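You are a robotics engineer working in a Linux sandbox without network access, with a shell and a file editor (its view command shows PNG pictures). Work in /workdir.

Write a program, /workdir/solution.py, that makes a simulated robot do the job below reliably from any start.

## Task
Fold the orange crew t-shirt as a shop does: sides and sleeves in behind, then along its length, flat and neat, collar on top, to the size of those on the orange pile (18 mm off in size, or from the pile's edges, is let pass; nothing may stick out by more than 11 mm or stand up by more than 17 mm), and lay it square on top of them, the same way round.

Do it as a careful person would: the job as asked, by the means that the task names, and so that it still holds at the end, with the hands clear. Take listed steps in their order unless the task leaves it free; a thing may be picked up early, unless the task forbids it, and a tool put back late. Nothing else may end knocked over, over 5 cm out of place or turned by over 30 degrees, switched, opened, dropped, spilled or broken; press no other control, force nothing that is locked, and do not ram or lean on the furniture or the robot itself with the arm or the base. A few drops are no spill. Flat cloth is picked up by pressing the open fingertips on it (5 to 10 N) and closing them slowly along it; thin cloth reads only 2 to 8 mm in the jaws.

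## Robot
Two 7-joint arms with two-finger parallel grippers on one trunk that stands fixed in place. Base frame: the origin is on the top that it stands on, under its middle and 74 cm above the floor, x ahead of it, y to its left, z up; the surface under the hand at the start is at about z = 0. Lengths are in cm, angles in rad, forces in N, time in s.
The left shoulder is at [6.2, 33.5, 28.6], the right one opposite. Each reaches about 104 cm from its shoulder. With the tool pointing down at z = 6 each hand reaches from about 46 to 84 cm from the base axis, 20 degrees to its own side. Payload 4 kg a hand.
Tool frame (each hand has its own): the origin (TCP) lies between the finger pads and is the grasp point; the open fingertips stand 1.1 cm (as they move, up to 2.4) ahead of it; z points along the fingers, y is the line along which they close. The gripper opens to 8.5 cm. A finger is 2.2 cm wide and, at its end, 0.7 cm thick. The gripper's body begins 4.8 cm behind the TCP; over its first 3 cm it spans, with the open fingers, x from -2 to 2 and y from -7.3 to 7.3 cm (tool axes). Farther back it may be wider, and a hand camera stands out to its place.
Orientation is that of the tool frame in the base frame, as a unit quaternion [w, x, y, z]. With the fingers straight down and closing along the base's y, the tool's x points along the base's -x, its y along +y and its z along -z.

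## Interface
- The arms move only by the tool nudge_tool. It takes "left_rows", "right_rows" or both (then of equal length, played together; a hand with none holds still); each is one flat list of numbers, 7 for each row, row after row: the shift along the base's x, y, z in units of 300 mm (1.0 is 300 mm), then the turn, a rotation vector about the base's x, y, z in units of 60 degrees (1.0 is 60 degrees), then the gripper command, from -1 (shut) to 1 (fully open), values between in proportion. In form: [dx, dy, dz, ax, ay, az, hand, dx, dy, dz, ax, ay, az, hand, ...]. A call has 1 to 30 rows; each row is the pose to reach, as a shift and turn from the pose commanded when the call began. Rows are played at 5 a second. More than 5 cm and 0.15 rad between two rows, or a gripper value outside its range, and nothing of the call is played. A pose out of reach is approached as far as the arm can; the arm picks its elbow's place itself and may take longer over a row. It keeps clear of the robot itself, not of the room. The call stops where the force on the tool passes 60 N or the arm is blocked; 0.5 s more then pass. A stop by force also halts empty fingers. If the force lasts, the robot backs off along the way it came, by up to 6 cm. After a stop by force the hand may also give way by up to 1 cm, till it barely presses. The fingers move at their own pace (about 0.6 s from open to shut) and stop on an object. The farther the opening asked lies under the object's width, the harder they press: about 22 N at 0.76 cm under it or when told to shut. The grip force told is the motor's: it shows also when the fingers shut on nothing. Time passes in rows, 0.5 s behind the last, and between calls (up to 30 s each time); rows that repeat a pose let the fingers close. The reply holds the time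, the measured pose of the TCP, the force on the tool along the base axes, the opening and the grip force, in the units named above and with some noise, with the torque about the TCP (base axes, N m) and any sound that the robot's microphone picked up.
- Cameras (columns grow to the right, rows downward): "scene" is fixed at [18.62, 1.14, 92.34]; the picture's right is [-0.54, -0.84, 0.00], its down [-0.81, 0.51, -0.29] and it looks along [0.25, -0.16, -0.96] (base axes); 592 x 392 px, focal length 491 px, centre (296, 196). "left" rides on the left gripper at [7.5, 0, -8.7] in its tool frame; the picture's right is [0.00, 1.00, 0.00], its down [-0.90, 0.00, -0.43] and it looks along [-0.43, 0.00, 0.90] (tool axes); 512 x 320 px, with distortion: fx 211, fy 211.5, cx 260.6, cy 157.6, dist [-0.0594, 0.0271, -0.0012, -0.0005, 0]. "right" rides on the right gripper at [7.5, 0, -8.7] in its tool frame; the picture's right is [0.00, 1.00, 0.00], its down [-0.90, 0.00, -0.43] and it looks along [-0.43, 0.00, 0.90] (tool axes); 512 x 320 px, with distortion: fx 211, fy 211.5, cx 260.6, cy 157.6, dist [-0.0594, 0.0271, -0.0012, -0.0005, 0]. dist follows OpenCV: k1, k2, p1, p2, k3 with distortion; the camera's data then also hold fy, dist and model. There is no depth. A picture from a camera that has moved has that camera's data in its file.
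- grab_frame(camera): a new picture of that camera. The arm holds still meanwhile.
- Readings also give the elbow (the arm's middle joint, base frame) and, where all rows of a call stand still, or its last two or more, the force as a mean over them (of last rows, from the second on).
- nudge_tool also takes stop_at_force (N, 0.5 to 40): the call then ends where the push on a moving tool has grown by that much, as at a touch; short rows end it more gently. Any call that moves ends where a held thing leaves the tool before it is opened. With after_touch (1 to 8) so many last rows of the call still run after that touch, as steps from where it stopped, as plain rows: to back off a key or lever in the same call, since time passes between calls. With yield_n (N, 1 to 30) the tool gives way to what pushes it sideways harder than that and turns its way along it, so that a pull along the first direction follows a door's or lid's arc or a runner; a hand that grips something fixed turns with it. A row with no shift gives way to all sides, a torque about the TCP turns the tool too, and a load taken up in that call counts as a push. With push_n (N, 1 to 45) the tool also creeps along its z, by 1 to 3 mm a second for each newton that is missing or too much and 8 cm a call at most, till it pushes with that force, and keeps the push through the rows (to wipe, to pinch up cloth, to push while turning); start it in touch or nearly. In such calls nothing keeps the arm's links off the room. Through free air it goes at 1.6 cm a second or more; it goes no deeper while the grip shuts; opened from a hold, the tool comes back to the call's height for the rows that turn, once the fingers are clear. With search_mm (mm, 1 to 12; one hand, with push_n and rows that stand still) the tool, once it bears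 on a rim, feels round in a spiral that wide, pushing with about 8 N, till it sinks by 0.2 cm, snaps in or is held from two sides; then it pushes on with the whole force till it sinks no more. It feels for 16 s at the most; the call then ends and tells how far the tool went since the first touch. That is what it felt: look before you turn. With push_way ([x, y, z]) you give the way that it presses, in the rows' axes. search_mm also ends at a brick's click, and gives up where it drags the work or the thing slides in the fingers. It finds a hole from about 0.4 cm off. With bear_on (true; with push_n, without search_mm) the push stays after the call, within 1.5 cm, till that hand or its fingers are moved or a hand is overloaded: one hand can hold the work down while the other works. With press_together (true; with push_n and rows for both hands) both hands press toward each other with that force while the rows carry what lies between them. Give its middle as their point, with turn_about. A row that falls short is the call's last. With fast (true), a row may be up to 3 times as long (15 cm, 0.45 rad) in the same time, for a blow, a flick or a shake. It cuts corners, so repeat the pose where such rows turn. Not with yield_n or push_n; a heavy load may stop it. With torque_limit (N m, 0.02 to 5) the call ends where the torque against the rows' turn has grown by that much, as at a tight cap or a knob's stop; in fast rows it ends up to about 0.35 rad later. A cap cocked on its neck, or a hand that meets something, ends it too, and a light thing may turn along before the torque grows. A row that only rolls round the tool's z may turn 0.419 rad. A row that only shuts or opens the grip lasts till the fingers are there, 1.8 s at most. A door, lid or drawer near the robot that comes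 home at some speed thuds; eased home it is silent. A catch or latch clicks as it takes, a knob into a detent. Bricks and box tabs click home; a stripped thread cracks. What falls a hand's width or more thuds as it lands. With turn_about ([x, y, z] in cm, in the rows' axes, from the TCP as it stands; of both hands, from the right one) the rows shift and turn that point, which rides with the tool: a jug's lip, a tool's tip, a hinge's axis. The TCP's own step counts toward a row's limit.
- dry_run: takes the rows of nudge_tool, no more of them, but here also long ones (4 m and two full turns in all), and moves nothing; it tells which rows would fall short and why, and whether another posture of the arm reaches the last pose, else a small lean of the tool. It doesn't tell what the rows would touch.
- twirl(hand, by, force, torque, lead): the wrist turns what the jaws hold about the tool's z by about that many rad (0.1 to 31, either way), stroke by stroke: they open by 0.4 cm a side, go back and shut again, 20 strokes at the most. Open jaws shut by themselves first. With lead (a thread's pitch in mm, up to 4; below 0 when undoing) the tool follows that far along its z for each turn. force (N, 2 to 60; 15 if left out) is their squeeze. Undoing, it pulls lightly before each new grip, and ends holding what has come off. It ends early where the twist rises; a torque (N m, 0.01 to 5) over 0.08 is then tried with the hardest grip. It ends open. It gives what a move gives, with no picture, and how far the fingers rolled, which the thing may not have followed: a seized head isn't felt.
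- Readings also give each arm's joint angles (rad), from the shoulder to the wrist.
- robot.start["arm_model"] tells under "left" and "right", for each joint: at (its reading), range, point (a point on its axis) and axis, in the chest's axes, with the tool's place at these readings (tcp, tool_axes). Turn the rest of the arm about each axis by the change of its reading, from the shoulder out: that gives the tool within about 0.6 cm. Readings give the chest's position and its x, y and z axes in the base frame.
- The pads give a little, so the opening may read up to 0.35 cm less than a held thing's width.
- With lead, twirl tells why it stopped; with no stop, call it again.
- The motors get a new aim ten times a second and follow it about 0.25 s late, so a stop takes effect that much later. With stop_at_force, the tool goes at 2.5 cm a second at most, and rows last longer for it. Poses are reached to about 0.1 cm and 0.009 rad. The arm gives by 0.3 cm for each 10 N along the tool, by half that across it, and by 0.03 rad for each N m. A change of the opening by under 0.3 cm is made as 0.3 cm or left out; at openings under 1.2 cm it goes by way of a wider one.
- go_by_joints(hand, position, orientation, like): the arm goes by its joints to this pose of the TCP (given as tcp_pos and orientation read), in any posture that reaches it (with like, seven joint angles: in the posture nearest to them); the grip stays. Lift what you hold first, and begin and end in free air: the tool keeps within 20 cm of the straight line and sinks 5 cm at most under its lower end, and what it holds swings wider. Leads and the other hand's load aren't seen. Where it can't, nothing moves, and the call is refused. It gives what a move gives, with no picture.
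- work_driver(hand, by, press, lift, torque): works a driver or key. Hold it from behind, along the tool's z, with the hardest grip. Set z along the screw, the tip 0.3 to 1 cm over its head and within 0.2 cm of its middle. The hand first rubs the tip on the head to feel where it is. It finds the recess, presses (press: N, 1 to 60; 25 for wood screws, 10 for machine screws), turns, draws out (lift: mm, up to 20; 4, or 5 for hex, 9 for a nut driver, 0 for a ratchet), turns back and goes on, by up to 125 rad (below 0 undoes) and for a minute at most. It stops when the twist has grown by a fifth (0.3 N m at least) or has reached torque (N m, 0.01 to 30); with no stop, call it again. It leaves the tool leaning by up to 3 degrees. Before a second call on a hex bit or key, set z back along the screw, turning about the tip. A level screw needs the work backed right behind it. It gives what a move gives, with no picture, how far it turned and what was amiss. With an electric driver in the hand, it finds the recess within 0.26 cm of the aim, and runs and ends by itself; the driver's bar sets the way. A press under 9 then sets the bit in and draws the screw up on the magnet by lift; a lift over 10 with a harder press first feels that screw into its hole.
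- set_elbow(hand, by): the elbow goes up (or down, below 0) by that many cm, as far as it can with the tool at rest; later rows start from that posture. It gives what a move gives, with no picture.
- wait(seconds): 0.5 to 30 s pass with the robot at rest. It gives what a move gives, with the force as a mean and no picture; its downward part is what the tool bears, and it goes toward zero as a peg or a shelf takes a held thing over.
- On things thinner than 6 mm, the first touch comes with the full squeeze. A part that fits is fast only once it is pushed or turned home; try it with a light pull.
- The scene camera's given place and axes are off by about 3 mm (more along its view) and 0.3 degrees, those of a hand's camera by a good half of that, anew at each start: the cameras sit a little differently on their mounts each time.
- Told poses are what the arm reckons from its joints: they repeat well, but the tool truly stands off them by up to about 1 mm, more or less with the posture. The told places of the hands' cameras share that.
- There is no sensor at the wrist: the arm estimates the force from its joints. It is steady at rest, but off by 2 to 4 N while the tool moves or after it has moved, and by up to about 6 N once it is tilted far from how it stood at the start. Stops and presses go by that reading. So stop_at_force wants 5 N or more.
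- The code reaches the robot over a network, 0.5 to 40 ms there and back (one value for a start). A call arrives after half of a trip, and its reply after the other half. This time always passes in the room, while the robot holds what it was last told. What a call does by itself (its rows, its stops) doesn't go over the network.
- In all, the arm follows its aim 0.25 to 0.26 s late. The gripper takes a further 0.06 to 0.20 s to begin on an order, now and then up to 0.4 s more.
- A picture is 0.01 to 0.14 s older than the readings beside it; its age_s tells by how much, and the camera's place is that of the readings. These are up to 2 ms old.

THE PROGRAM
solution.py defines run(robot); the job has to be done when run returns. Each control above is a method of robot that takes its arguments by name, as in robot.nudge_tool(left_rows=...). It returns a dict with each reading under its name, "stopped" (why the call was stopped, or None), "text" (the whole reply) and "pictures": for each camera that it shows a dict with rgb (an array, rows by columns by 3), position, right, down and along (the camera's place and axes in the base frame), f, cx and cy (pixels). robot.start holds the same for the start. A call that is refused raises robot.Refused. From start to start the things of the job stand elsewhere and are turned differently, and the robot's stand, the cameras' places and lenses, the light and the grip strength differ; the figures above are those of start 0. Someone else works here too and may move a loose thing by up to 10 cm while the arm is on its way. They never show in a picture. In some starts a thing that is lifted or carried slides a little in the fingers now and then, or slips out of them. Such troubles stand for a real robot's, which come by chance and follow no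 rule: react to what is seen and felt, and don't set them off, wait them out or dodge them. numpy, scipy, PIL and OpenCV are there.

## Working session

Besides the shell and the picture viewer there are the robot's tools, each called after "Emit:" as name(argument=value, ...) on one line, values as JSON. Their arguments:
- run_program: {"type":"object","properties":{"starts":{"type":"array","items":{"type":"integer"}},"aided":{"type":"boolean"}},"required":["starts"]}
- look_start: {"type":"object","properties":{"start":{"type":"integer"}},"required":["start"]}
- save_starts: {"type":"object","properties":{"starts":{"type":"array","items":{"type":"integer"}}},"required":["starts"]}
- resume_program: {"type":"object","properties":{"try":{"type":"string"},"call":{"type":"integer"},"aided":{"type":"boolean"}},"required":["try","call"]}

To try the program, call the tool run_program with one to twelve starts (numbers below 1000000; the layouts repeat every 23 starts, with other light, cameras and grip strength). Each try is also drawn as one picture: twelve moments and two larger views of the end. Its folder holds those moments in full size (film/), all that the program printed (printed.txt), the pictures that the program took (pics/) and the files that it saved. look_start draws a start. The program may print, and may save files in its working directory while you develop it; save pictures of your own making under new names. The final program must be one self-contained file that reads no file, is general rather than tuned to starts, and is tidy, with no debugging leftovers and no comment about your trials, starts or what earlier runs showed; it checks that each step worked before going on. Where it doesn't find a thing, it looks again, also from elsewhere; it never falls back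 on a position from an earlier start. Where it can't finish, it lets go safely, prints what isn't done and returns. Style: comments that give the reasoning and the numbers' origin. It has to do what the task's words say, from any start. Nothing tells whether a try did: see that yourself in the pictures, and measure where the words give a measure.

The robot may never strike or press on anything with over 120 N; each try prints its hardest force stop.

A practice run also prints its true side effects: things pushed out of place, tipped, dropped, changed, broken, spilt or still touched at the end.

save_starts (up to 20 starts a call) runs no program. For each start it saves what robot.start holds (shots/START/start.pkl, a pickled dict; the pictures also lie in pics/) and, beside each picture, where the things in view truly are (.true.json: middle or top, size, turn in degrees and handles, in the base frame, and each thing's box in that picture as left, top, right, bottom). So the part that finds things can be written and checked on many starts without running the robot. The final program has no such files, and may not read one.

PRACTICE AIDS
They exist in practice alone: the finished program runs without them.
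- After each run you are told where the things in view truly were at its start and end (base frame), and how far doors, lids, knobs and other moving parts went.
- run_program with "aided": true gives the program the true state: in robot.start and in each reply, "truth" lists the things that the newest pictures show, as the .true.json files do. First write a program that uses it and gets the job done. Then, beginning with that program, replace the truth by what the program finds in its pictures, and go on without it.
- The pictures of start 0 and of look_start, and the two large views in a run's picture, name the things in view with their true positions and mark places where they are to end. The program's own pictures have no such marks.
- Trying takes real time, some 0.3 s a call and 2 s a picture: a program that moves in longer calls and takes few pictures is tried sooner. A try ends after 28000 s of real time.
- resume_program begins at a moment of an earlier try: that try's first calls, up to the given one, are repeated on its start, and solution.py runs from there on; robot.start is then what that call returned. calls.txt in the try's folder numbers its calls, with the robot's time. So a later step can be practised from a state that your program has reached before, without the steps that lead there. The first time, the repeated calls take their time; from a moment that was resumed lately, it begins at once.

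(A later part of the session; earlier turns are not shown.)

```bash
cd /workdir; cat src/g_job.py
```

```text
# ------------------------------------------------------------------- the job

SWINGS = (0, 35, -35)           # a corner can be pinched from several sides

# Where the hands hold for the lay by the shirt's side, in the shirt's frame.
SIDE_HANDS = np.array([SLEEVE_TOP - (2.6, 1.1), HEM + (2, -2)])

# The side folds. The first is along the line that the hands hold; its bend takes up
# cloth, so that line lies a little farther out than the edge that it makes.
FOLD = HALF_WIDTH + 0.4
SHOULDER = np.array([np.interp(FOLD, (NECK[1], SEAM[1]), (NECK[0], SEAM[0])), FOLD])
FOLD_HANDS = np.array([(SHOULDER[0] - 2.2, HALF_WIDTH - 1.4), (1.8, HALF_WIDTH - 1.4)])
TURN_BACK = 21.7                # the fingertips' height at the turn that makes the second

# The last fold: where the hands hold, and their way as (toward the hem, height, trail).
TUCK_GRIP = 6.7
TUCK = ((0, 6, 0), (9, 15, 0), (18, 22, 0), (28, 17, 0), (39, 7, 0), (42, 4.2, 15), (46, 5.7, 15), (46, 14, 0))


TAIL, BERTH = 18.0, 28.0        # see plan_pull; the berth leaves room for a finger by the pile


def side_folds(begin):
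    """The stops (as in Lay) that fold both sides in. Held by the first fold's line, the
    shirt hangs with that side dropped behind it. Its far side is drawn onto the top,
    front down; then the hands turn back and lay the body over it, front up."""
    z, b = TURN_BACK + fingertip(0.0), TURN_BACK - 1
    return [(begin, 42, 0), (b - 10, z + 1.6, 0), (b, z, 0), (b - 4, z - 1.4, 0), (0.4 * b, 0.55 * z, 10), (0.0, 3.6, 20)]


def fold_holds():
    """Holds on the first fold's line, at the shoulder and the hem, in the shirt's frame."""
    return [Hold(point, out, 1.8, 4.0, (0, 1), (0, 20, -20))
            for point, out in ((SHOULDER - (0.4, 0), (1, 0)), ((0.0, FOLD), (-1, 0)))]


def mirrored(frames):
    return Frame(frames.origin, frames.first, -frames.second)


class Job(Hands):
    """The steps from the heap to the pile."""

    def __init__(self, robot):
        super().__init__(robot)
        self.last, self.left_at = None, []      # the last lay, if it went well, and where it let go
        self.lanes = self.by_side = 0           # lays of these kinds in a row
        self.misses = []                        # holds with which a lay failed
        self.slides = self.tucks = 0
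        self.bite = 4.0                         # of the pinch that draws the packet onto the pile

    # The bench and the pile

    def survey(self):
        """Map the bench and find the pile. Returns where the shirt seems to be."""
        rig, bench = self.rig, self.bench
        spheres = {h: rig.spheres(h)[0] for h in HANDS}
        pictures = [Picture(data, camera, spheres) for camera, data in rig.robot.start["pictures"].items()]
        bench.find_edge(pictures)
        bench.learn(pictures)
        rig.raise_elbows()
        # The middle of the strip that both hands work on, then to its left and right.
        middle = np.array([40.0, 0.0])
        middle -= bench.normal * short(bench.depth(middle), 22)
        for shift in (15, 45, -20):
            place = middle + bench.along * min(shift, rig.walls[1][1] - middle @ bench.along - 25)
            new = self.pictures_of(place, bench.along, 58, 20)
            bench.find_edge(new)
            pictures += new
            view = TopView(pictures, bench, np.array([35.0, 15.0]), np.array([75.0, 105.0]), 3.0, cell=0.5)
            if self.measure_pile(find_slab(view)[0].centre):
                view = TopView(pictures, bench, np.array([35.0, 15.0]), np.array([75.0, 105.0]), 1.5, bench.pile.box(1.5), 0.5)
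                try:
                    return Cloth(view, bench).centre
                except Trouble:
                    return middle
        raise Trouble("the pile was not found")

    def measure_pile(self, near):
        """Look at the pile from close above; at first also from aside, for its height."""
        bench = self.bench
        top = 4.0 if bench.pile is None else bench.pile.top
        for _ in range(2):
            above = self.picture_of(near, 42)
            slab, likeness = find_slab(TopView([above], bench, near, 32, top - 1), near, 15)
            if likeness > 0.7 and norm(slab.centre - near) < 6:
                break
            near = slab.centre
        if likeness < 0.7:
            return False
        if bench.pile is None:
            aside = self.picture_of(slab.centre, 42, offset=-16 * self.rig.arms[above.camera].outward(slab.centre))
            height, agreement = print_height([above, aside], slab)
            top = height + 0.6 if agreement > 0.8 else top      # the print lies in a slight hollow
        # A folded shirt is widest about 1.7 cm under its top.
        view = TopView([above], bench, slab.centre, 22, top - 1.7)
        slab = fit_slab(view, find_slab(view, slab.centre, 4)[0])
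        self.rig.block = bench.pile = Slab(slab.centre, slab.along, slab.size + (0.4, 0), top)     # its ends are rounded
        self.note("pile", slab.centre, bearing(slab.along), slab.size, top, likeness)
        return True

    def see_shirt(self, centre, long_way=None, height=58.0, name=""):
        """Find the whole shirt, looking first at `centre`."""
        bench = self.bench
        long_way = bench.along if long_way is None else long_way
        pictures, cloth = [], None
        elsewhere = iter((35, -35, 70, -70))
        while len(pictures) < 12:
            pictures += self.pictures_of(centre, long_way, height)
            under = TopView(pictures[-2:], bench, bench.pile.centre, 16, bench.pile.top - 1.7, cell=0.5)
            u, v = np.moveaxis(bench.pile.local(under.grid.xy), -1, 0)
            plain = (bench.pile.distance(under.grid.xy) < -2.5) & ((u < -3) | (np.abs(v) > 7))
            if (plain & under.known & ~under.cloth).sum() * under.grid.cell ** 2 > 15:
                self.measure_pile(bench.pile.centre)        # bare top shows there: it was moved
            try:
                cloth = Cloth(TopView(pictures, bench, centre, 55, 0.5, bench.pile.box(1.5)), bench)
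            except Trouble:
                centre = centre + bench.along * next(elsewhere, 0)
                continue
            if (cloth.unseen < 4 and norm(cloth.centre - centre) < 20) or len(pictures) >= 6:
                break
            if len(pictures) >= 4:
                pictures.append(self.rig.picture("scene"))
            centre, long_way = cloth.centre, turned(long_way, 0 if len(pictures) < 4 else 60)
        if cloth is None:
            raise Trouble("the shirt was not found")
        self.show(cloth, name)
        return cloth

    def show(self, *what):
        pass

    # Where to work

    def tuck_room(self, strips):
        """A price for the room that the last fold takes. The collar may hang a little over
        the top's edge before it, and the fold itself afterwards."""
        bench, xy = self.bench, strips.world(along_rim(STRIP * [1.42, 1] - (20, 0), 4.0))
        u = strips.local(np.moveaxis(xy, -2, 0))[..., 0].T
        depth = bench.depth(xy) + np.interp(u, (-20, -10, 35, LENGTH), (2, 0, 0, 5))
        return ((short(np.minimum(bench.clear(xy), bench.pile.distance(xy)).min(-1), 3.0) / 2.5) ** 2
                + (short(depth.min(-1), 4.0) / 4) ** 2 + short(bench.fence(xy).min(-1), 0.0) / 10)

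    def find_stations(self):
        """Try the last fold on the model at many places; keep those where it can be done."""
        rig, middle = self.rig, np.array([LENGTH / 2, 0.0])
        xy = self.bench.grid.xy[::2, ::2].reshape(-1, 2)
        xy = xy[(np.maximum(*(rig.reach(h, xy) for h in HANDS)) < 3) & (self.bench.room(xy) > HALF_WIDTH)]
        place, turn = (v.ravel() for v in np.meshgrid(range(len(xy)), Lay.TURNS))
        strips = facing(xy[place] - middle[0] * heading(turn), turn)
        efforts = []
        for hands in (HANDS, HANDS[::-1]):
            efforts.append(0.0)
            for ahead, z, way in ((0, 2, strips.second), (18, 22, None), (44, 4, None)):
                places = {h: strips.world(middle + (-ahead, v)) for h, v in zip(hands, (TUCK_GRIP, -TUCK_GRIP))}
                # So close together, the hands have room only well ahead of the columns.
                efforts[-1] += rig.tangle(places) / 4 + sum(
                    rig.reach(h, spot, way, z) + (short(spot[:, 0], 30.0) / 10) ** 2 for h, spot in places.items()) / 2
        order, traits, found = np.min(efforts, 0) + self.tuck_room(strips), np.c_[xy[place] / 8, strips.first * 3.5], {}
        for _ in range(120):
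            i = order.argmin()
            order += 0.5 * (norm(traits - traits[i]) < 1)
            order[i] = np.inf
            try:
                found[i] = self.plan_tuck(strips[i]).cost
            except Trouble:
                continue
        if not found:
            raise Trouble("there is no room for the last fold")
        self.stations = strips[list(found)]
        self.station_prices = list(found.values()) + norm(self.stations.world((-6, 0)) - self.bench.pile.centre) / 120
        self.note("stations", len(found), np.sort(self.station_prices)[::8])

    def station_price(self, strips):
        """The price of the last fold for shirts in these frames, with a slide before it."""
        middle = np.array([LENGTH / 2, 0.0])
        shift = norm(strips.world(middle)[:, None] - self.stations.world(middle))
        turn = np.abs(wrap(bearing(strips.first)[:, None] - bearing(self.stations.first)))
        slide = np.minimum(shift / 8 + turn / 30, 0.5) + shift / 60 + turn_price(1.5 * turn)
        return (self.station_prices / 2 + slide).min(1)

    def plan_lays(self):
        """Price the four kinds of lay, the last first: each must leave the shirt where
        the hands can go on with it."""
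        rig, bench, home = self.rig, self.bench, self.home()
        self.find_stations()

        def lying(xy):
            return bench.cramp(xy) + (norm(xy.mean(-2) - home) / 45) ** 2

        def folded(frames, _):
            strips = shirt_in(frames, *FOLD_HANDS)
            rim = strips.world(along_rim(STRIP, 8.0))
            return lying(rim) / 2 + (short(bench.room(rim).min(1), 3.5) / 3) ** 2 + self.station_price(strips)

        def opened(frames, stops):
            shirt, far = shirt_in(frames, *SIDE_HANDS), stops[1][0]
            return (lying(frames.world(spread_over(np.array([(22, -1), (27, far), (-21, far), (-21, -1)]))))
                    + self.pinch_price(shirt, *fold_holds()) + self.fold.onward(mirrored(shirt)) / 2
                    + (short(bench.room(shirt.world([SLEEVE_TOP, HEM])).min(1), 3.5) / 2) ** 2)

        def halved(frames, stops):
            half, far = DIAGONAL / 2 - 1, min(33, stops[0][0] - 2)
            pairs = [(Hold((0, far - 2), (0, 1), swings=SWINGS), Hold((side * half, 1), (side, 0), swings=SWINGS)) for side in (1, -1)]
            return (lying(frames.world(spread_over(np.array([(half, 0), (14, far), (-14, far), (-half, 0)]))))
                    + sum(np.minimum(self.pinch_price(frames, *pair), 5.0) for pair in pairs) / 2)

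        def long(frames, stops):
            far = min(55, stops[0][0] - 2)
            ends = (Hold((0, far), (0, 1), swings=SWINGS), Hold((0, -1), (0, -1), swings=SWINGS))
            onward = [self.diagonal.onward(Frame(frames.origin, frames.second * a, frames.first * b)) for a in (1, -1) for b in (1, -1)]
            return (lying(frames.world(spread_over(np.array([(0, 0), (9, 15), (9, far - 10), (0, far), (-9, far - 10), (-9, 15)]))))
                    + self.pinch_price(frames, *ends) + np.min(onward, 0))

        def draws(path, hang, *options):
            return [(path(hang, draw), price) for draw, price in options]

        self.fold = Lay(rig, bench, norm(np.subtract(*FOLD_HANDS)), ((side_folds(-6), 0), (side_folds(-1), 0.3)), folded)
        self.side = Lay(rig, bench, norm(np.subtract(*SIDE_HANDS)), draws(doubled_under, 43, (33, 0), (28, 0.2), (25, 0.8)), opened)
        self.diagonal = Lay(rig, bench, DIAGONAL - 5, draws(drawn_out, 34, (40, 0), (34, 0.3), (29, 0.8), (24, 1.6)), halved)
        self.lane = Lay(rig, bench, 0, draws(drawn_out, 57, (64, 0), (57, 0.4), (50, 1.2)), long)

    # Spreading the shirt and folding its sides

    def edge_hold(self, cloth, k, bite=3.0):
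        return Hold(cloth.rim[k], cloth.out[k], bite, bite + 2, swings=SWINGS)

    def corner(self, cloth, merit):
        """The rim's point with the most merit, sharp corners preferred. A little chance
        keeps a pinch that has failed from being tried again just so."""
        merit = merit - 12 * cloth.share - 3 * short(self.bench.room(cloth.rim + cloth.out * 2), 1.5) - 30 * ~cloth.true_edge
        merit -= short(1.5, np.minimum(*(self.rig.reach(h, cloth.rim) for h in HANDS))) * 5
        return (merit - sum(8.0 * (norm(cloth.rim - miss) < 4) for miss in self.misses[-3:])).argmax()

    def plan_fold(self, cloth, shirt):
        """The lay that folds both sides in, if the shirt's +v side lies flat enough."""
        fits = [cloth.fit_shoulder(shirt), cloth.fit_corner(shirt)]
        holds = [hold.placed(frame) for hold, (frame, _) in zip(fold_holds(), fits)]
        gap, span = max(gap for _, gap in fits), norm(holds[0].point - holds[1].point)
        self.note("ready", round(fits[0][1], 2), round(fits[1][1], 2), round(span, 1))
        if gap > 0.7 or span < 40:
            raise Trouble("the shirt's side is not flat")
        plan = self.plan_lay(holds, self.fold, np.where(self.fold.frames.handedness() == shirt.handedness(), np.inf, 0.0))
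        plan.cost += 2 * gap
        return plan

    def plan_side(self, cloth, ends, price):
        """Hung by two points of one side, the shirt falls open. The face that is up now
        stays up where the cloth ends on the same side of the holds."""
        holds = [self.edge_hold(cloth, k) for k in ends]
        same = self.side.frames.handedness() == np.sign(left_of(holds[0].point - holds[1].point) @ (cloth.centre - holds[1].point))
        plan = self.plan_lay(holds, self.side, np.where(same == (cloth.print_area > 8), 0.0, 20.0 if self.by_side else 4.0))
        plan.cost += 3 * price
        return plan

    def next_lay(self, cloth):
        """The plan that takes a shirt which is not yet folded farthest on."""
        def best(plans):
            found = []
            for plan, *arguments in plans:
                try:
                    found.append(plan(*arguments))
                except Trouble as why:
                    self.note("no", why)
            return min(found, key=lambda plan: plan.cost, default=None)

        plan = cloth.shirt and best((self.plan_fold, cloth, shirt) for shirt in (cloth.shirt, mirrored(cloth.shirt)))
        self.note("flanks", np.array([flank[0] for flank in cloth.flanks()[:2]] + [9, 9]))
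        # Three lays by its side that have not opened it: it is tangled, so begin anew.
        if not plan and self.by_side < 3:
            flanks = cloth.flanks()[:2]
            flanks = [flank for flank in flanks if flank[0] < min(3.2 if self.last is self.diagonal else 2.2, flanks[0][0] + 0.5)]
            # Held by the sleeve's very tip, the chest may pleat; that is the second choice.
            plan = (best((self.plan_side, cloth, (top, hem), price) for price, (_, top, hem) in flanks)
                    or best((self.plan_side, cloth, (tip, hem), price) for price, (tip, _, hem) in flanks))
            if not plan and self.last in (self.side, self.fold):
                plan = best([(self.plan_side, cloth, [cloth.nearest(xy) for xy in self.left_at], 0.0)])
        # Hung by one point, the shirt's lowest point is a corner; laid out long, that is its
        # far end. Hung by that one, the far end is the opposite corner, 53 to 58 cm away.
        far = self.corner(cloth, norm(cloth.rim - self.left_at[0]) if self.last is self.lane else 0.3 * norm(cloth.rim - cloth.centre))
        near = self.corner(cloth, norm(cloth.rim - cloth.rim[far]))
        self.note("length", norm(cloth.rim[far] - cloth.rim[near]))
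        if not plan and self.last is self.lane and norm(cloth.rim[far] - cloth.rim[near]) > 55 - 5 * (self.lanes - 1):
            plan = best([(self.plan_lay, [self.edge_hold(cloth, k) for k in (far, near)], self.diagonal)])
        return plan or self.plan_lay([self.edge_hold(cloth, far, 3.0 if self.last is self.lane else 4.0)], self.lane)

    def do_lay(self, plan):
        """Returns where to look for the shirt afterwards: its middle and its long way."""
        kind, frame = plan.kind, plan.frame
        missed, self.last = len(self.misses), None
        self.misses += [hold.point for hold in plan.holds.values()]
        self.lay(plan)
        del self.misses[missed:]
        # The corners lie down 2 cm outside the places where the hands let go.
        self.last, self.left_at = kind, frame.world(np.c_[kind.offsets * 1.1, -2 + 0 * kind.offsets])
        self.lanes = self.lanes + 1 if kind is self.lane else 0
        self.by_side = self.by_side + 1 if kind is self.side else 0
        if kind is self.lane:
            return frame.world((0, 27)), frame.second
        return frame.world((0, 10 if kind is self.fold else 15)), frame.first

    # Folding along the length

    def plan_tuck(self, strip, length=LENGTH):
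        """The plan for the last fold. The hands lean apart to pass each other."""
        middle = length / 2 + 0.4       # so that the collar ends on the hem, not beyond it
        holds = [Hold((middle, side * TUCK_GRIP), (1, 0), 0.0, 7.0, (1, 0), splays=[(0, -lean * side) for lean in (-8, 4, 16, 26)])
                 for side in (1, -1)]
        paths = [[(at(strip.world(hold.point - (ahead, 0)), z), 0, strip.first * trail) for ahead, z, trail in TUCK] for hold in holds]
        plan = self.plan_carry([hold.placed(strip) for hold in holds], paths)
        plan.cost += self.tuck_room(strip) + sum((1 + poses[k][1][2, 2]) for poses in plan.poses.values() for k in (4, 7))
        plan.frame = Frame(strip.world((middle - 30, 0)), -strip.first, -strip.second)
        return plan

    def as_strip(self, cloth):
        """The frame and length of a shirt whose sides are folded in well, else None.
        A flap that is too narrow, as where the print is off the middle, would fall open."""
        if cloth.shirt is None:
            return None
        strip, length, sides = cloth.strip()
        widths, off = sides[:, 1] - sides[:, 0], strip.local(cloth.shirt.world([(LENGTH - 7, 0), (LENGTH / 2, 0)]))[:, 1]
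        self.note("strip", round(length, 1), widths[::5], off, sides.mean(1)[::10])
        wanted = self.bench.pile.size[1] - 1.0
        if (abs(length - LENGTH) < 2.2 and np.abs(off).max() < 2.0 and abs(np.median(widths) - wanted) < 1.5
                and widths.max() < wanted + 2.2 and widths[:38].min() > wanted - 2.5):
            return strip, length
        return None

    def fold_length(self, strip, length):
        """Fold along the length, or first slide the shirt to where that can be done. Lifted
        by its middle line just until the hem comes free, and carried on toward the hem, it
        lies down with the hem's half under the collar's. Lifted higher, the sleeves would
        swing out. Returns where to look next."""
        try:
            plan = self.plan_tuck(strip, length)
        except Trouble:
            plan = None
        self.note("stay", plan and plan.cost, self.station_prices.min())
        self.last = None
        if not plan or plan.cost > self.station_prices.min() + 0.7 + self.slides / 2:
            if self.slides:         # it has been slid here, so this place is worse than it seemed
                self.station_prices += (norm(self.stations.world(STRIP) - strip.world(STRIP)).max(1) < 8) * 0.7
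            self.slides += 1
            plan = self.plan_slide(strip, np.array([(37, 0), (11, 0)]), along_rim(STRIP, 8.0), self.stations, self.station_prices)
            self.slide(plan)
            return plan.frame.world((LENGTH / 2, 0)), plan.frame.first
        self.note("tuck", list(plan.holds), strip.origin, round(bearing(strip.first)), plan.cost, plan)
        self.slides, self.tucks = 0, self.tucks + 1
        self.pinch(plan)
        self.rig.move(*(plan.leg(k) for k in range(2, len(plan) - 2)))
        self.check_grip(plan.holds)
        self.let_go([plan.leg(-2), plan.leg(-1)])
        return plan.frame.origin, plan.frame.first
```

```bash
cd /workdir; cat src/h_pile.py; cat dev/full.py dev/mk.sh dev/sim.py dev/hooks.py dev/dbg.py dev/dbg2.py dev/setup.py dev/lg.sh
```

```text
    # Onto the pile. Often only one hand reaches it, and from one hand the folded shirt cannot
    # hang without falling open. So it is slid to a berth beside the pile and drawn up from there.

    def see_folded(self, centre, base):
        """A folded shirt that lies on the height `base`: its view, the frame of its print,
        and how well that matches. Its outline is 1 cm, its print 2.3 cm over the base."""
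        picture = self.picture_of(centre, 42)
        views = [TopView([picture], self.bench, centre, 30, base + z, None if base else self.bench.pile.box(1.5)) for z in (1.0, 2.3)]
        if not views[0].cloth.any() or not views[1].cloth.any():
            raise Trouble("the folded shirt is not in sight")
        return views[0], *find_print(views[1], norm(views[1].grid.xy - centre) < 18)

    def see_packet(self, centre):
        """The folded shirt on the top: its slab, its rim and the frame of its print; None if
        it is not neat or not of the pile's size."""
        for _ in range(2):
            view, marks, match = self.see_folded(centre, 0.0)
            cloth = Cloth(view, self.bench)
            if norm(cloth.centre - centre) < 5 and match > 0.85:
                break
            centre = cloth.centre
        packet = fit_slab(view, Slab(cloth.centre, marks.first, SLAB_SIZE, 2.3))
        off, out = np.abs(packet.size - self.bench.pile.size).max(), packet.distance(cloth.rim).max()
        self.show(cloth, "packet", [packet.corners()])
        self.note("packet", packet.centre, round(bearing(packet.first)), packet.size, round(out, 1), round(match, 2), packet.local(marks.origin), round(wrap(bearing(marks.first) - bearing(packet.first)), 1), round(cloth.area / packet.size.prod(), 2))
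        if match < 0.85 or off > self.leeway() or out > 1.0 or cloth.area < 0.85 * packet.size.prod():
            return None
        return packet, cloth.rim, marks

    def leeway(self):
        """Of the 1.8 cm that the task lets pass, a part is kept back for errors of measure."""
        return min(1.4 + 0.1 * self.tucks, 1.8)

    def plan_pull(self, packet):
        """The plan for drawing the packet onto the pile by the middle of its nearer side.
        It follows the hand like a cart with its axle TAIL behind, so that axle is led along
        a smooth curve. The plan's `bend` sums up how much that curve turns."""
        pile = self.bench.pile
        side = np.sign((pile.centre - packet.centre) @ pile.second)
        out, end = side * packet.second, side * pile.second
        hold = Hold(packet.world((-0.3, side * packet.size[1] / 2)), out, self.bite, self.bite + 2.5)
        goal = pile.world(packet.local(hold.spots(0)[1])) + 0.4 * end       # the pile gives a little
        first, last = hold.spots(0)[1] - TAIL * out, goal - TAIL * end
        length = norm(last - first)
        a, b = (wrap(bearing(last - first) - bearing(way)) for way in (out, end))
        curve = interpolate.CubicHermiteSpline((0, 1), (first, last), (out * length, end * length))

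        def stop(f, ahead, z, trail):
            way = unit(curve(f, 1))
            tips = at(curve(f) + (TAIL + ahead) * way, z)
            return (tips + fingertip(0.0) * at(way * np.sin(np.radians(trail)), np.cos(np.radians(trail))),
                    wrap(bearing(way) - bearing(out)), -way * trail)

        # 6.6 cm over the pile the drooping corners just clear its edge; held higher, the packet curls.
        stops = [stop(0.02, 0, 4, 5)] + [stop(f, -f, pile.top + 6.6, 25) for f in np.linspace(0.08, 1, 6)]
        stops += [stop(1, 0, pile.top + 1, 25), stop(1, 4, pile.top + 4.5, 25), stop(1, 4, pile.top + 11, 0)]
        with self.rig.on_pile():
            plan = self.plan_carry([hold], [stops], left_of(end))
        plan.side, plan.bend = side, abs(a) + abs(b) + abs(a + b) + 4 * short(3.5, abs(length - BERTH - 1.5))
        return plan

    def berth(self, size):
        """The best place from which to draw the packet onto the pile, and the bend of that pull."""
        pile = self.bench.pile
        side, turn = (v.ravel() for v in np.meshgrid((1, -1), np.arange(-40, 41, 5)))
        end, axle = bearing(pile.first) + 90 * side, TAIL + self.bite - size[1] / 2
        centre = pile.centre - axle * heading(end) - BERTH * heading(end - turn / 2) + axle * heading(end - turn)
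        berths = facing(centre, bearing(pile.first) - turn)
        outline = along_rim(Slab((0, 0), (1, 0), size, 0).corners(), 4.0)
        price = (turn / 20) ** 2 + short(self.slide_room(berths.world(outline)), 2.0) + norm(centre - self.home()) / 20
        for i in np.argsort(price)[:12]:
            try:
                return berths[i], self.plan_pull(Slab(centre[i], berths.first[i], size, 0)).bend
            except Trouble:
                continue
        raise Trouble("no hand reaches the pile")

    def slide_toward(self, packet, berth):
        """Slide the packet to the berth, or to a place on the way. Returns where it is then."""
        bench, pivot = self.bench, np.zeros(2)
        outline = along_rim(packet.local(packet.corners()), 4.0)
        xy = bench.grid.xy[::3, ::3].reshape(-1, 2)
        xy = np.r_[[berth.origin, packet.centre], xy[(bench.room(xy) > 9) & (norm(xy - packet.centre) < 70)]]
        place, share = (v.ravel() for v in np.meshgrid(range(len(xy)), (1, 0.75, 0.5, 0.25, 0)))
        left = (1 - share) * wrap(bearing(berth.first) - bearing(packet.first))
        goals = facing(xy[place], bearing(berth.first) - left)
        prices = (self.slide_price(goals, berth, pivot, outline) + norm(goals.origin - berth.origin) / 25 + np.abs(left) / 45
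                  + short(self.slide_room(goals.world(outline)), min(self.slide_room(berth.world(outline)), 2.0)))
        stays = (norm(goals.origin - packet.centre) < 6) & (np.abs(wrap(bearing(goals.first) - bearing(packet.first))) < 15)
        prices[1:] += 0.5 + 3 * stays[1:]
        plan = self.plan_slide(packet, pivot[None], outline, goals, prices)
        self.slide(plan)
        return plan.frame.origin

    def pull(self, plan):
        rig, (hand,) = self.rig, plan.holds
        self.pinch(plan, leeway=1.5)
        if rig.opening(hand) < 0.4:         # both halves read 0.5 cm or more, the upper one alone 0.3
            self.bite = min(self.bite + 0.6, 5.8)
            raise Trouble("only the upper half was pinched")
        rig.move(*(plan.leg(k) | {"step": 3.0} for k in range(2, len(plan) - 2)))
        self.check_grip(plan.holds)
        # Only the outer finger moves as they open; any drag on the upper half would ruck it.
        p, r = rig.aim[hand]
        outward = r[:, 1] * np.sign(r[:2, 1] @ self.bench.pile.second) * plan.side
        rig.withdraw({hand: (p + 2.3 * outward + 0.3 * r[:, 2], None, 5.0), "rows": 4},
                     {hand: (p + 2.3 * outward - 4 * r[:, 2] + 2 * UP,)}, {hand: (*plan.leg(-1)[hand], OPEN)})

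    def stroke(self, strokes, opening=3.0):
        """Strokes over the shirt on the pile, each from, to (in the pile's frame) and height."""
        rig, pile = self.rig, self.bench.pile
        stops = [stop for a, b, z in strokes for stop in ((a, 5.5), (a, z), (b, z), (b, 5.5))]

        def ways(i):
            found = []
            for closing in (pile.first, -pile.first, pile.second, -pile.second):
                r = tool_down(closing, rig.arms[HANDS[i]].easy_lean(at(pile.centre, pile.top + 2), way=left_of(closing), limit=36))
                found.append((0.3 * abs(closing @ pile.second), [(tips_at(at(pile.world(uv), pile.top + z), r, opening), r)
                                                                 for uv, z in [(stops[0][0], 11), *stops, (stops[-1][0], 11)]], None))
            return {HANDS[i]: found}

        with rig.on_pile():
            i, plan = rig.choose([rig.reach(h, pile.centre) for h in HANDS], ways)
        rig.begin(plan)
        rig.move(*({HANDS[i]: (*plan.leg(k)[HANDS[i]], opening), "rows": 2 if k % 4 in (2, 3) else 1} for k in range(1, len(plan))),
                 {HANDS[i]: (None, None, OPEN), "rows": 3})

    def smooth(self, side):
        """The corners that led have lagged by about 2 cm, which leaves humps beside them: brush
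        them out lightly (pressed, the cloth is 0.7 cm thick), then pat the collar and the fold."""
        strokes = [((7, 6.5), (9, 7.8), 0.8), ((-6.5, 7), (-7.3, 8.6), 0.8)]
        strokes += [(uv, uv, 0.2) for uv in ((-9, 0), (-5, 0), (5, 5), (9, 6), (9, 0), (9, -6))]
        self.stroke([(np.array(a) * (1, side), np.array(b) * (1, side), z) for a, b, z in strokes])

    def lies_well(self, rim):
        """Whether the shirt lies square on the pile. Its edges show where they stand out; where
        they fall short, they are told by the print, in whose frame its `rim` is given."""
        pile = self.bench.pile
        view, marks, match = self.see_folded(pile.centre, pile.top)
        seen = pile.local(view.grid.outline(view.grid.piece(view.grid.morph(view.cloth, cv2.MORPH_OPEN, 0.5), pile.centre)))
        told = pile.local(marks.world(rim))
        over, reckoned = (np.r_[-uv.min(0), uv.max(0)] - np.tile(pile.size / 2, 2) for uv in (seen, told))
        turn = wrap(bearing(marks.first) - bearing(pile.first))
        self.show_top(view, "onpile", [pile.corners(), marks.world(rim)])
        self.note("onpile", over, reckoned, round(turn, 1), round(match, 2))
        return match > 0.85 and abs(turn) < 7 and max(over.max(), -reckoned.min()) < self.leeway()

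    def show_top(self, *what):
        pass

    def lift_off(self):
        """Take the shirt off the pile again. Returns where to look for it."""
        pile = self.bench.pile
        with self.rig.on_pile():
            plan = self.plan_lay([Hold(pile.world((-6, 0)), pile.first, 0.0, 7.0, pile.second, (0, 45, 90), support=pile.top)], self.lane)
        return self.do_lay(plan)

    def stack(self, centre):
        """Bring the folded shirt onto the pile. Returns whether it lies well there, or None if
        it is not fit for that."""
        checked = False
        for _ in range(10):
            found = self.see_packet(centre)
            if found is None:
                return None
            packet, rim, marks = found
            if not checked and norm(packet.centre - self.bench.pile.centre) < BERTH + 8:
                checked = self.measure_pile(self.bench.pile.centre)
            berth, bend = self.berth(packet.size)
            try:
                plan = self.plan_pull(packet)
            except Trouble:
                plan = None
            self.note("berth", berth.origin, round(bearing(berth.first)), round(bend), plan and round(plan.bend))
            if plan and plan.bend < bend + 14:
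                self.note("pull", plan.cost, plan)
                self.pull(plan)
                self.smooth(plan.side)
                return self.lies_well(marks.local(rim))
            centre = self.slide_toward(packet, berth)
        return None

    # The whole

    def step(self):
        """Look at the shirt and take it a step on. Returns whether the job is done."""
        cloth = self.see_shirt(*self.look, name=self.name)
        self.look = cloth.centre, None
        if cloth.shirt and cloth.area < 700:        # a packet covers 530 cm2, a strip 950
            self.last = None
            done = self.stack(cloth.centre)
            if done:
                return True
            self.name = "lane"
            if done is False:
                self.look = self.lift_off()
                return False
            cloth = self.see_shirt(*self.look, name="badpacket")
        strip = self.as_strip(cloth)
        if strip:
            self.look = self.fold_length(*strip)
            self.name = "strip" if self.slides else "tucked"
        else:
            self.look = self.do_lay(self.next_lay(cloth))
            self.name = {self.lane: "lane", self.diagonal: "diag", self.side: "side", self.fold: "strip"}[self.last]
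        return False

    def do(self, steps=70):
        self.look, self.name = (self.survey(), None), "heap"
        self.plan_lays()
        for _ in range(steps):
            try:
                if self.step():
                    return
            except Trouble as why:
                self.note("Trouble", why)
                self.make_safe()
                self.name = "unknown"
        raise Trouble("the shirt would not come out neat enough")
def body(robot):
    j=Job(robot)
    try: j.do(int(open('/workdir/dev/steps.txt').read())); log('RESULT done')
    except Trouble as w: log('RESULT not done',w)
    robot.wait(seconds=.5)
#!/bin/bash
# mk.sh exp.py : build a development solution.py
cd /workdir
cat src/[a-y]_*.py dev/dbg.py dev/dbg2.py > solution.py
for f in "$@"; do cat dev/$f >> solution.py; done
cat >> solution.py <<'X'

def run(robot):
    spy=Spy(robot)
    try: body(spy)
    except Exception: log(traceback.format_exc())
    finally: spy.save()
X
python3 -c "import ast;ast.parse(open('solution.py').read())"
# sim.py layouts : run solution.py on the kinematic mock with drawn pictures
import sys,os,time; sys.path.insert(0,'/workdir/dev')
from mock import Mock
import numpy as np,cv2,json
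from scipy.spatial.transform import Rotation
LAY={0:(0,59,63,31.6,28.5,23,42,-2),1:(0,53.5,58,32,29,-30,33,-17),2:(-45,38.4,119,68.1,52.4,-54,52,32),3:(0,48.6,63,31.2,30,5,27,-8),4:(-45,38.4,82,46.7,35,-27,20,-4),5:(-45,38.4,119,75,51,-36,55,28),6:(0,48.6,48,29,21,6,27,-27),7:(-45,38.4,107,70.7,48.5,-40,42,21),8:(0,38.6,123,15,86,6,17,58),9:(-45,33.4,98,51.9,40.8,-71,36,14),10:(-45,43.5,108,69.5,47.1,-12,38,12),11:(-45,33.4,106,53,46,-28,41,15),12:(-45,43.5,113,72,53,-50,48,19),13:(-45,33.4,115,60,53.3,-52,52,23),14:(0,58.6,104,35.8,67.7,17,40,40),15:(-45,38.4,102,54.4,37.1,-66,37,11),16:(-45,33.4,117,67.7,53.9,-37,47,30),17:(-45,33.4,117,72,58,-36,56,38),18:(0,53.6,48,24.3,13.8,1,31,-23),19:(0,53.6,68,34.4,38.7,-23,32,3),20:(-45,38.4,112,66.6,41.2,-19,47,24),21:(-45,38.4,83,43.6,28.3,-71,27,0),22:(-45,38.4,112,67.5,50.9,-30,46,12)}
class Sim(Mock):
    def __init__(s,ns,L):
        super().__init__(ns,L,Sim.draw); a,s.d,s.end,px,py,pa,hx,hy=LAY[L]; H=ns['heading']; s.n=H(a); s.pile=ns['Slab']((px,py),H(pa),(23.7,21.5),4.1)
        s.poly=np.array([hx,hy])+H(np.arange(0,360,40))*np.array([13,9,10,9,11,9,10,8,9])[:,None]; s.slab=None; s.z=0; s.rays={}
    def set_elbow(s,hand,by):
        p,R=s.A[hand].forward(s.q[hand])[:2]; s.q[hand]=s.A[hand].postures(p,R,np.array([.2])); return s.reply()
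    def reply(s):
        r=super().reply()
        for h in s.A: r[h+'_elbow']=s.A[h].forward(s.q[h])[2][0,3].tolist()
        return r
    def draw(s,cam):
        d=dict(s.start['pictures'][cam]); ns=s.ns
        if cam!='scene':
            p,R=(v[0] for v in s.A[cam].forward(s.q[cam])[:2])
            d.update(position=p+R@[7.5,0,-8.7],right=R@[0,1,0],down=R@[-.902,0,-.432],along=R@[-.432,0,.902],dist=[0]*5)
        h,w=d['rgb'].shape[:2]; v,u=np.mgrid[:h,:w]
        ray=((u-d['cx'])/d['f'])[...,None]*d['right']+((v-d['cy'])/d.get('fy',d['f']))[...,None]*d['down']+d['along']; e=np.array(d['position'])
        hit=lambda z:e[:2]+ray[...,:2]*((z-e[2])/np.minimum(ray[...,2],-1e-2))[...,None]
        xy=hit(0); im=np.zeros((h,w,3),'f4'); im[:]=(190,152,108); dep=s.d-xy@s.n
        im[dep<0]=(185,136,93); im[(dep>82)|(xy@ns['left_of'](s.n)>s.end)]=(150,135,125)
        def slab(S,z):
            im[S.distance(hit(z-1.7 if z>3 else .5))<0]=(205,105,58); k=ns['print_pattern'](S.local(hit(z-.6)))[...,None]; im[:]=im*(1-k)+k*np.array([235,215,200])
        slab(s.pile,4.1)
        if s.poly is not None:
            m=np.zeros((1000,1000),'u1'); cv2.fillPoly(m,[np.round((s.poly[:,::-1]+100)*4).astype('i4')],1); i=np.clip(np.round((hit(.5)+100)*4),0,999).astype(int)
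            im[m[i[...,0],i[...,1]]>0]=(205,105,58)
        if s.slab is not None: slab(s.slab,s.slab.top)
        if getattr(s,'marks',None) is not None: k=ns['print_pattern'](s.marks.local(hit(.5)))[...,None]; im[:]=im*(1-k)+k*np.array([235,215,200])
        d['rgb']=im.astype('u1'); return d
def go(L):
    os.makedirs(f'/tmp/mock_start{L}',exist_ok=True); os.chdir(f'/tmp/mock_start{L}'); os.system('rm -f *')
    ns={}; exec(compile(open('/workdir/solution.py').read(),'solution.py','exec'),ns); m=Sim(ns,L); J=ns['Job']
    def hook(name,f):
        if not hasattr(J,name): return
        old=getattr(J,name)
        def new(self,*a,**k):
            r=old(self,*a,**k); f(r,self,*a); return r
        setattr(J,name,new)
    exec(open('/workdir/dev/hooks.py').read(),{**ns,'hook':hook,'m':m})
    t=time.time(); ns['run'](m)
    L_=open('log.txt').readlines(); pat=sys.argv[2].split(',') if len(sys.argv)>2 else ['NOTE lay']
    return f'== {L} {time.time()-t:.0f}s\n'+''.join(l[:220].rstrip()+'\n' for l in L_ if any(p in l for p in pat))+(''.join(L_[-3:-2]) if any('Traceback' in l for l in L_) else '')
if __name__=='__main__':
    from multiprocessing import Pool
    Ls=range(23) if sys.argv[1]=='all' else [int(x) for x in sys.argv[1].split(',')]
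    with Pool(2) as p:
        for r in p.imap(go,Ls): print(r,end='',flush=True)
def put(f,poly,up=True): m.poly=f.world(poly); m.marks=Frame(f.world((36.4,0)),-f.first,f.second) if up else None
def lay(r,j,plan):
    f,k=plan.frame,plan.kind; d=max(f.local(p[:2])[1] for P in plan.poses.values() for p,_ in P[4:5]); m.slab=None
    if k is j.lane: put(f,[(0,-1),(7,15),(7,40),(0,min(56,d-5)),(-7,40),(-7,15)],0)
    elif k is j.diagonal:
        g=Frame(f.origin,f.first*np.random.choice([1,-1]),-f.second); s=shirt_in(g,HEM*MIRROR,TIP)
        uv=f.local(s.world(along_rim(OUTLINE[3:]))); uv[:,1]=np.maximum(uv[:,1]+min(d-36,0),np.minimum(uv[:,1],3*(1-abs(uv[:,0])/32)+1)); put(f,uv,0)
    elif k is j.side:
        s=shirt_in(f,*SIDE_HANDS); m.sides=getattr(m,'sides',0)+1
        put(s,np.array([(u,np.clip(v,-9,18)) for u,v in along_rim(OUTLINE)]),m.sides>1)
    else: put(shirt_in(f,*FOLD_HANDS),STRIP)
def slide(r,j,plan):
    f=plan.frame
    if m.slab is None: put(f,STRIP)
    else: m.slab=Slab(f.origin,f.first,(24.4,21.3),2.8)
def tuck(r,j,*a):
    if not j.slides: m.slab=Slab(*r,(24.4,21.3),2.8); m.poly=m.marks=None
def pull(f,j,*a): m.slab=Slab(m.pile.centre,m.pile.along,(24.4,21.3),6.9)
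hook('lay',lay); hook('slide',slide); hook('fold_length',tuck); hook('pull',pull)
# development helpers, appended to the program's parts
import os, time, pickle, traceback
def log(*a):
    with open('log.txt','a') as f: print(*a,file=f)
def start_no():
    import re
    return int(re.findall(r'start(\d+)',os.getcwd())[-1])
class Spy:
    def __init__(s,robot):
        s.robot=robot; s.start=robot.start; s.Refused=robot.Refused; s.n=0; s.pics=[]; s.tag=''; s.truth={}; s.last=robot.start; s.t0=time.time()
        s.note(robot.start)
        if 'arm_model' not in s.start:
            log('resumed; keys',list(s.start))
            s.start={**pickle.load(open(f'/workdir/shots/{start_no()%23}/start.pkl','rb')),**s.start}
    def note(s,r):
        for t in r.get('truth',[]) or []:
            if 'crew' in t['name']: s.truth['shirt']=t
            elif 'folded' in t['name'] and t['centre'][2]>2: s.truth['pile']=t
    def __getattr__(s,name):
        f=getattr(s.robot,name)
        def call(**k):
            t=time.time(); s.n+=1
            try: r=f(**k)
            except Exception as e:
                log(f'#{s.n} {name} REFUSED {e}'); raise
            s.note(r)
            if name=='grab_frame':
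                s.pics.append((f'#{s.n} {s.tag}',k['camera'],dict(r['pictures'][k['camera']],joints={h:s.last[h+'_joint angles'] for h in HANDS},truth=dict(s.truth))))
                t=s.truth.get('shirt',{})
                log(f'#{s.n} pic[{len(s.pics)-1}] {k["camera"]} {s.tag}',*[t.get(x) for x in('own_corners','neck','lies_open','top_z')])
            elif 'time' in r:
                s.last=r
                hs=[h for h in HANDS if h+'_rows' in k or k.get('hand')==h] or HANDS
                log(f'#{s.n} {name[:5]} {s.tag} t={r["time"]} real={time.time()-t:.0f}',*[f"{h[0]}:{np.round(r[h+'_tcp_pos'],1).tolist()} F{r[h+'_wrist_force']} o{r[h+'_opening']}" for h in hs],(r['stopped'] or '')[:110])
            return r
        return call
    def save(s):
        pickle.dump(s.pics,open('pics.pkl','wb')); log('END real',round(time.time()-s.t0),'sim',s.last['time'])
_shown=[0]
def show(grid,rgb,name,marks=(),lines=(),box=None):
    im=np.ascontiguousarray(rgb[::-1,::-1].astype('u1')); k=2 if grid.cell>=.2 and im.shape[0]<400 else 1
    im=cv2.resize(im,None,fx=k,fy=k,interpolation=cv2.INTER_CUBIC)
    def px(p):
        i=(np.asarray(p)[:2]-grid.low)/grid.cell
        return int((grid.shape[1]-.5-i[1])*k),int((grid.shape[0]-.5-i[0])*k)
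    for j,l in enumerate(lines): cv2.polylines(im,[np.array([px(p) for p in l])],True,[(0,255,0),(0,255,255),(255,0,255)][j%3],1)
    for j,p in enumerate(marks):
        cv2.circle(im,px(p),3,(0,0,255),-1); cv2.putText(im,str(j),px(p),0,.45,(255,255,255),1)
    _shown[0]+=1
    cv2.imwrite(f'top_{_shown[0]:02d}_{name}.png',im[:,:,::-1])
def variant():
    import fcntl
    with open('/workdir/dev/queue.txt','r+') as f:
        fcntl.flock(f,fcntl.LOCK_EX); L=f.read().split(); f.seek(0); f.truncate(); f.write(' '.join(L[1:]))
    log('variant',L[:1]); return L[0] if L else 'a'
def plan_pic(self,plan,name,poly=None):
    b=self.bench; k=2; g=b.grid; im=np.stack([(b.depth(g.xy)>0)*(90+90*(b.clearance>0))]*3,-1).astype('u1'); im=np.ascontiguousarray(cv2.resize(im,None,fx=k,fy=k)[::-1,::-1])
    px=lambda p:(int((g.shape[1]-.5-(p[1]-g.low[1]))*k),int((g.shape[0]-.5-(p[0]-g.low[0]))*k))
    cv2.fillPoly(im,[np.array([px(p) for p in b.pile.corners()])],(60,120,200))
    if poly is not None: cv2.polylines(im,[np.array([px(p) for p in poly])],True,(0,0,0),1)
    for h,P in plan.poses.items():
        c=(255,0,0) if h=='left' else (0,0,255); cv2.polylines(im,[np.array([px(p) for p,r in P])],False,c,1); cv2.circle(im,px(P[0][0]),4,c,1); cv2.circle(im,px(max(P,key=lambda t:t[0][2])[0]),3,c,-1)
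    _shown[0]+=1; cv2.imwrite(f'plan_{_shown[0]:02d}_{name}.png',im[40:-40,30:-30])
def _note(self,*a):
    if isinstance(a[-1],Plan): plan_pic(self,a[-1],a[0],getattr(self,'poly',None)); a=a[:-1]
    log('NOTE',*[np.round(x,1).tolist() if isinstance(x,(np.ndarray,float)) and np.size(x)>1 else (round(float(x),2) if isinstance(x,float) else x) for x in a],'cpu',round(time.process_time()))
_states=[]
def mosaic(view):
    P=view.grid.points(view.z); rgb=np.zeros((*view.grid.shape,3)); ws=np.zeros(view.grid.shape)+1e-30
    for p in view.pictures:
        seen,c=p.sample(P,p.rgb); w=seen*(unit(p.eye-P)[...,2]/norm(p.eye-P)*50)**12; rgb+=c*w[...,None]; ws+=w
    return rgb/ws[...,None]
def _show(self,cloth,name,lines=(),marks=None):
    v=cloth.view; t=self.rig.robot.truth.get('shirt'); b=self.bench
    c=np.clip(((cloth.centre-v.grid.low)/v.grid.cell).astype(int),0,None); n=int((40 if cloth.area>620 or 'lane' in name else 22)/v.grid.cell); lo=np.maximum(c-n,0); rgb=mosaic(v)[lo[0]:c[0]+n,lo[1]:c[1]+n]
    g=Grid(v.grid.low+lo*v.grid.cell,v.grid.low+(lo+rgb.shape[:2])*v.grid.cell-1e-6,v.grid.cell)
    k=v.grid.read(np.arange(v.known.size).reshape(v.known.shape).astype('f4'),cloth.rim[cloth.true_edge],0).astype(int)
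    full=mosaic(v); full.reshape(-1,3)[k]=(0,255,0); rgb=full[lo[0]:c[0]+n,lo[1]:c[1]+n]
    show(g,rgb,name,(t['own_corners']+[t['neck']] if t else []) if marks is None else marks,[None][:0]+list(lines))
    log('SEE',name,'area',round(cloth.area),'print',round(cloth.print_area),'unseen',cloth.unseen,'centre',np.round(cloth.centre,1))
    spy=self.rig.robot; ids=[[i for i,(_,_,d) in enumerate(spy.pics) if d['rgb'] is p.rgb] for p in v.pictures]
    _states.append(dict(name=name,pics=[i[0] for i in ids if i],centre=(v.grid.xy[0,0]+v.grid.xy[-1,-1])/2,pile=b.pile.__dict__,normal=b.normal,offset=b.offset,clearance=b.clearance,walls=self.rig.walls,colours=dict(b.colours),truth=t,call=spy.n))
    pickle.dump(_states,open('states.pkl','wb')); pickle.dump(spy.pics,open('pics.pkl','wb'))
Job.note=_note; Job.show=_show
def why(g,ways):
    out=[];T={}
    for h,W in ways.items():
        arm=g.arms[h]; best=None
        for price,poses,note in W:
            for sw in SWIVELS:
                q=arm.postures(poses[0][0][None],poses[0][1][None],np.array([sw])); row=[]
                for k,(p,r) in enumerate(poses):
                    p0,r0=poses[max(k-1,0)]; w=(0,'')
                    for f in(.25,.5,.75,1):
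                        goal=p0+(p-p0)*f; q=arm.follow(q,goal[None],(Rotation.from_rotvec(turn_between(r0,r)*f).as_matrix()@r0)[None],3); s=arm.spheres(q)
                        m=np.minimum(q-arm.low,arm.high-q)[0]; wl=g.walls; g.walls=[]; a=g.strain(h,q,s)[0]; g.walls=wl; b=g.strain(h,q,s)[0]-a; j=(short(m,.2)/.15).max()**2
                        c={'j%d'%m.argmin():j,'wall':b,'near':a-j,'miss':3*short(.3,norm(arm.forward(q)[0][0]-goal))}; kk=max(c,key=c.get); w=max(w,(sum(c.values()),kk))
                    row.append(w)
                if best is None or max(row)[0]<max(best)[0]: best=row; P=poses
        out.append(h+' '+' '.join(f'{k}:{v:.1f}{n}@{np.round(P[k][0]).tolist()}' for k,(v,n) in enumerate(best) if v>.7) if best else h+' noway')
    return ' | '.join(out)
_choose=Rig.choose
def _ch(self,prices,build,*a,**k):
    try: return _choose(self,prices,build,*a,**k)
    except Trouble:
        for i in np.argsort(prices)[[0,3,12,40] if len(prices)>40 else [0]]: log('WHY',round(float(prices[i]),2),why(self,build(i)))
        raise
if os.environ.get('WHY'): Rig.choose=_ch

def _top(self,view,name,lines=()):
    t=self.rig.robot.truth; sh=t.get('shirt'); show(view.grid,mosaic(view),name,sh['own_corners']+[sh['neck']] if sh else [],lines)
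    if sh and 'pile' in t:
        P=facing(t['pile']['centre'][:2],t['pile']['yaw']-90)
        log('TRUTH c',P.local(np.array(sh['centre'][:2])).round(1),'top',sh['top_z'],'corners',P.local(np.array(sh['corners'])[:,:2]).round(1).tolist(),'own',P.local(np.array(sh['own_corners']+[sh['neck']])[:,:2]).round(1).tolist(),'pile moved',self.bench.pile.local(P.origin).round(1))
Job.show_top=_top
def resumed(robot):
    import sys; sys.path.insert(0,'/workdir/dev'); from sim import LAY
    j=Job(robot); g,b=j.rig,j.bench; a,d,end,px,py,pa,hx,hy=LAY[start_no()%23]; b.normal=heading(a); b.along=left_of(b.normal); b.offset=d
    g.walls=[(-b.normal,80-d),(b.along,end),(-b.along,70)]; taken=np.zeros(b.grid.shape,bool)
    for n,o in g.walls: taken|=b.grid.xy@n>o
    for f in (*b.columns,(0,0)): taken|=norm(b.grid.xy-f)<6
    b.clearance=b.grid.depth(~taken); b.pile=Slab((px,py),heading(pa),(23.7,21.5),4.1); b.learn=lambda p:None
    g.grip={h:g.opening(h) if g.opening(h)>1 else 0. for h in HANDS}
    return j
def corners(j): return np.array(j.rig.robot.truth['shirt']['own_corners'])[:,:2]
#!/bin/bash
# lg.sh run [pattern]
for d in /workdir/runs/$1*; do s=${d##*start}; echo "== ${d##*/} L$((s%23))"; grep -E "${2:-NOTE|SEE|LEN|SIDE|FIT|WID|STAY|Trouble|Error|WHY|^no|END}" $d/log.txt | sed 's/ cpu [0-9]*//' | cut -c1-${W:-170}; done
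```

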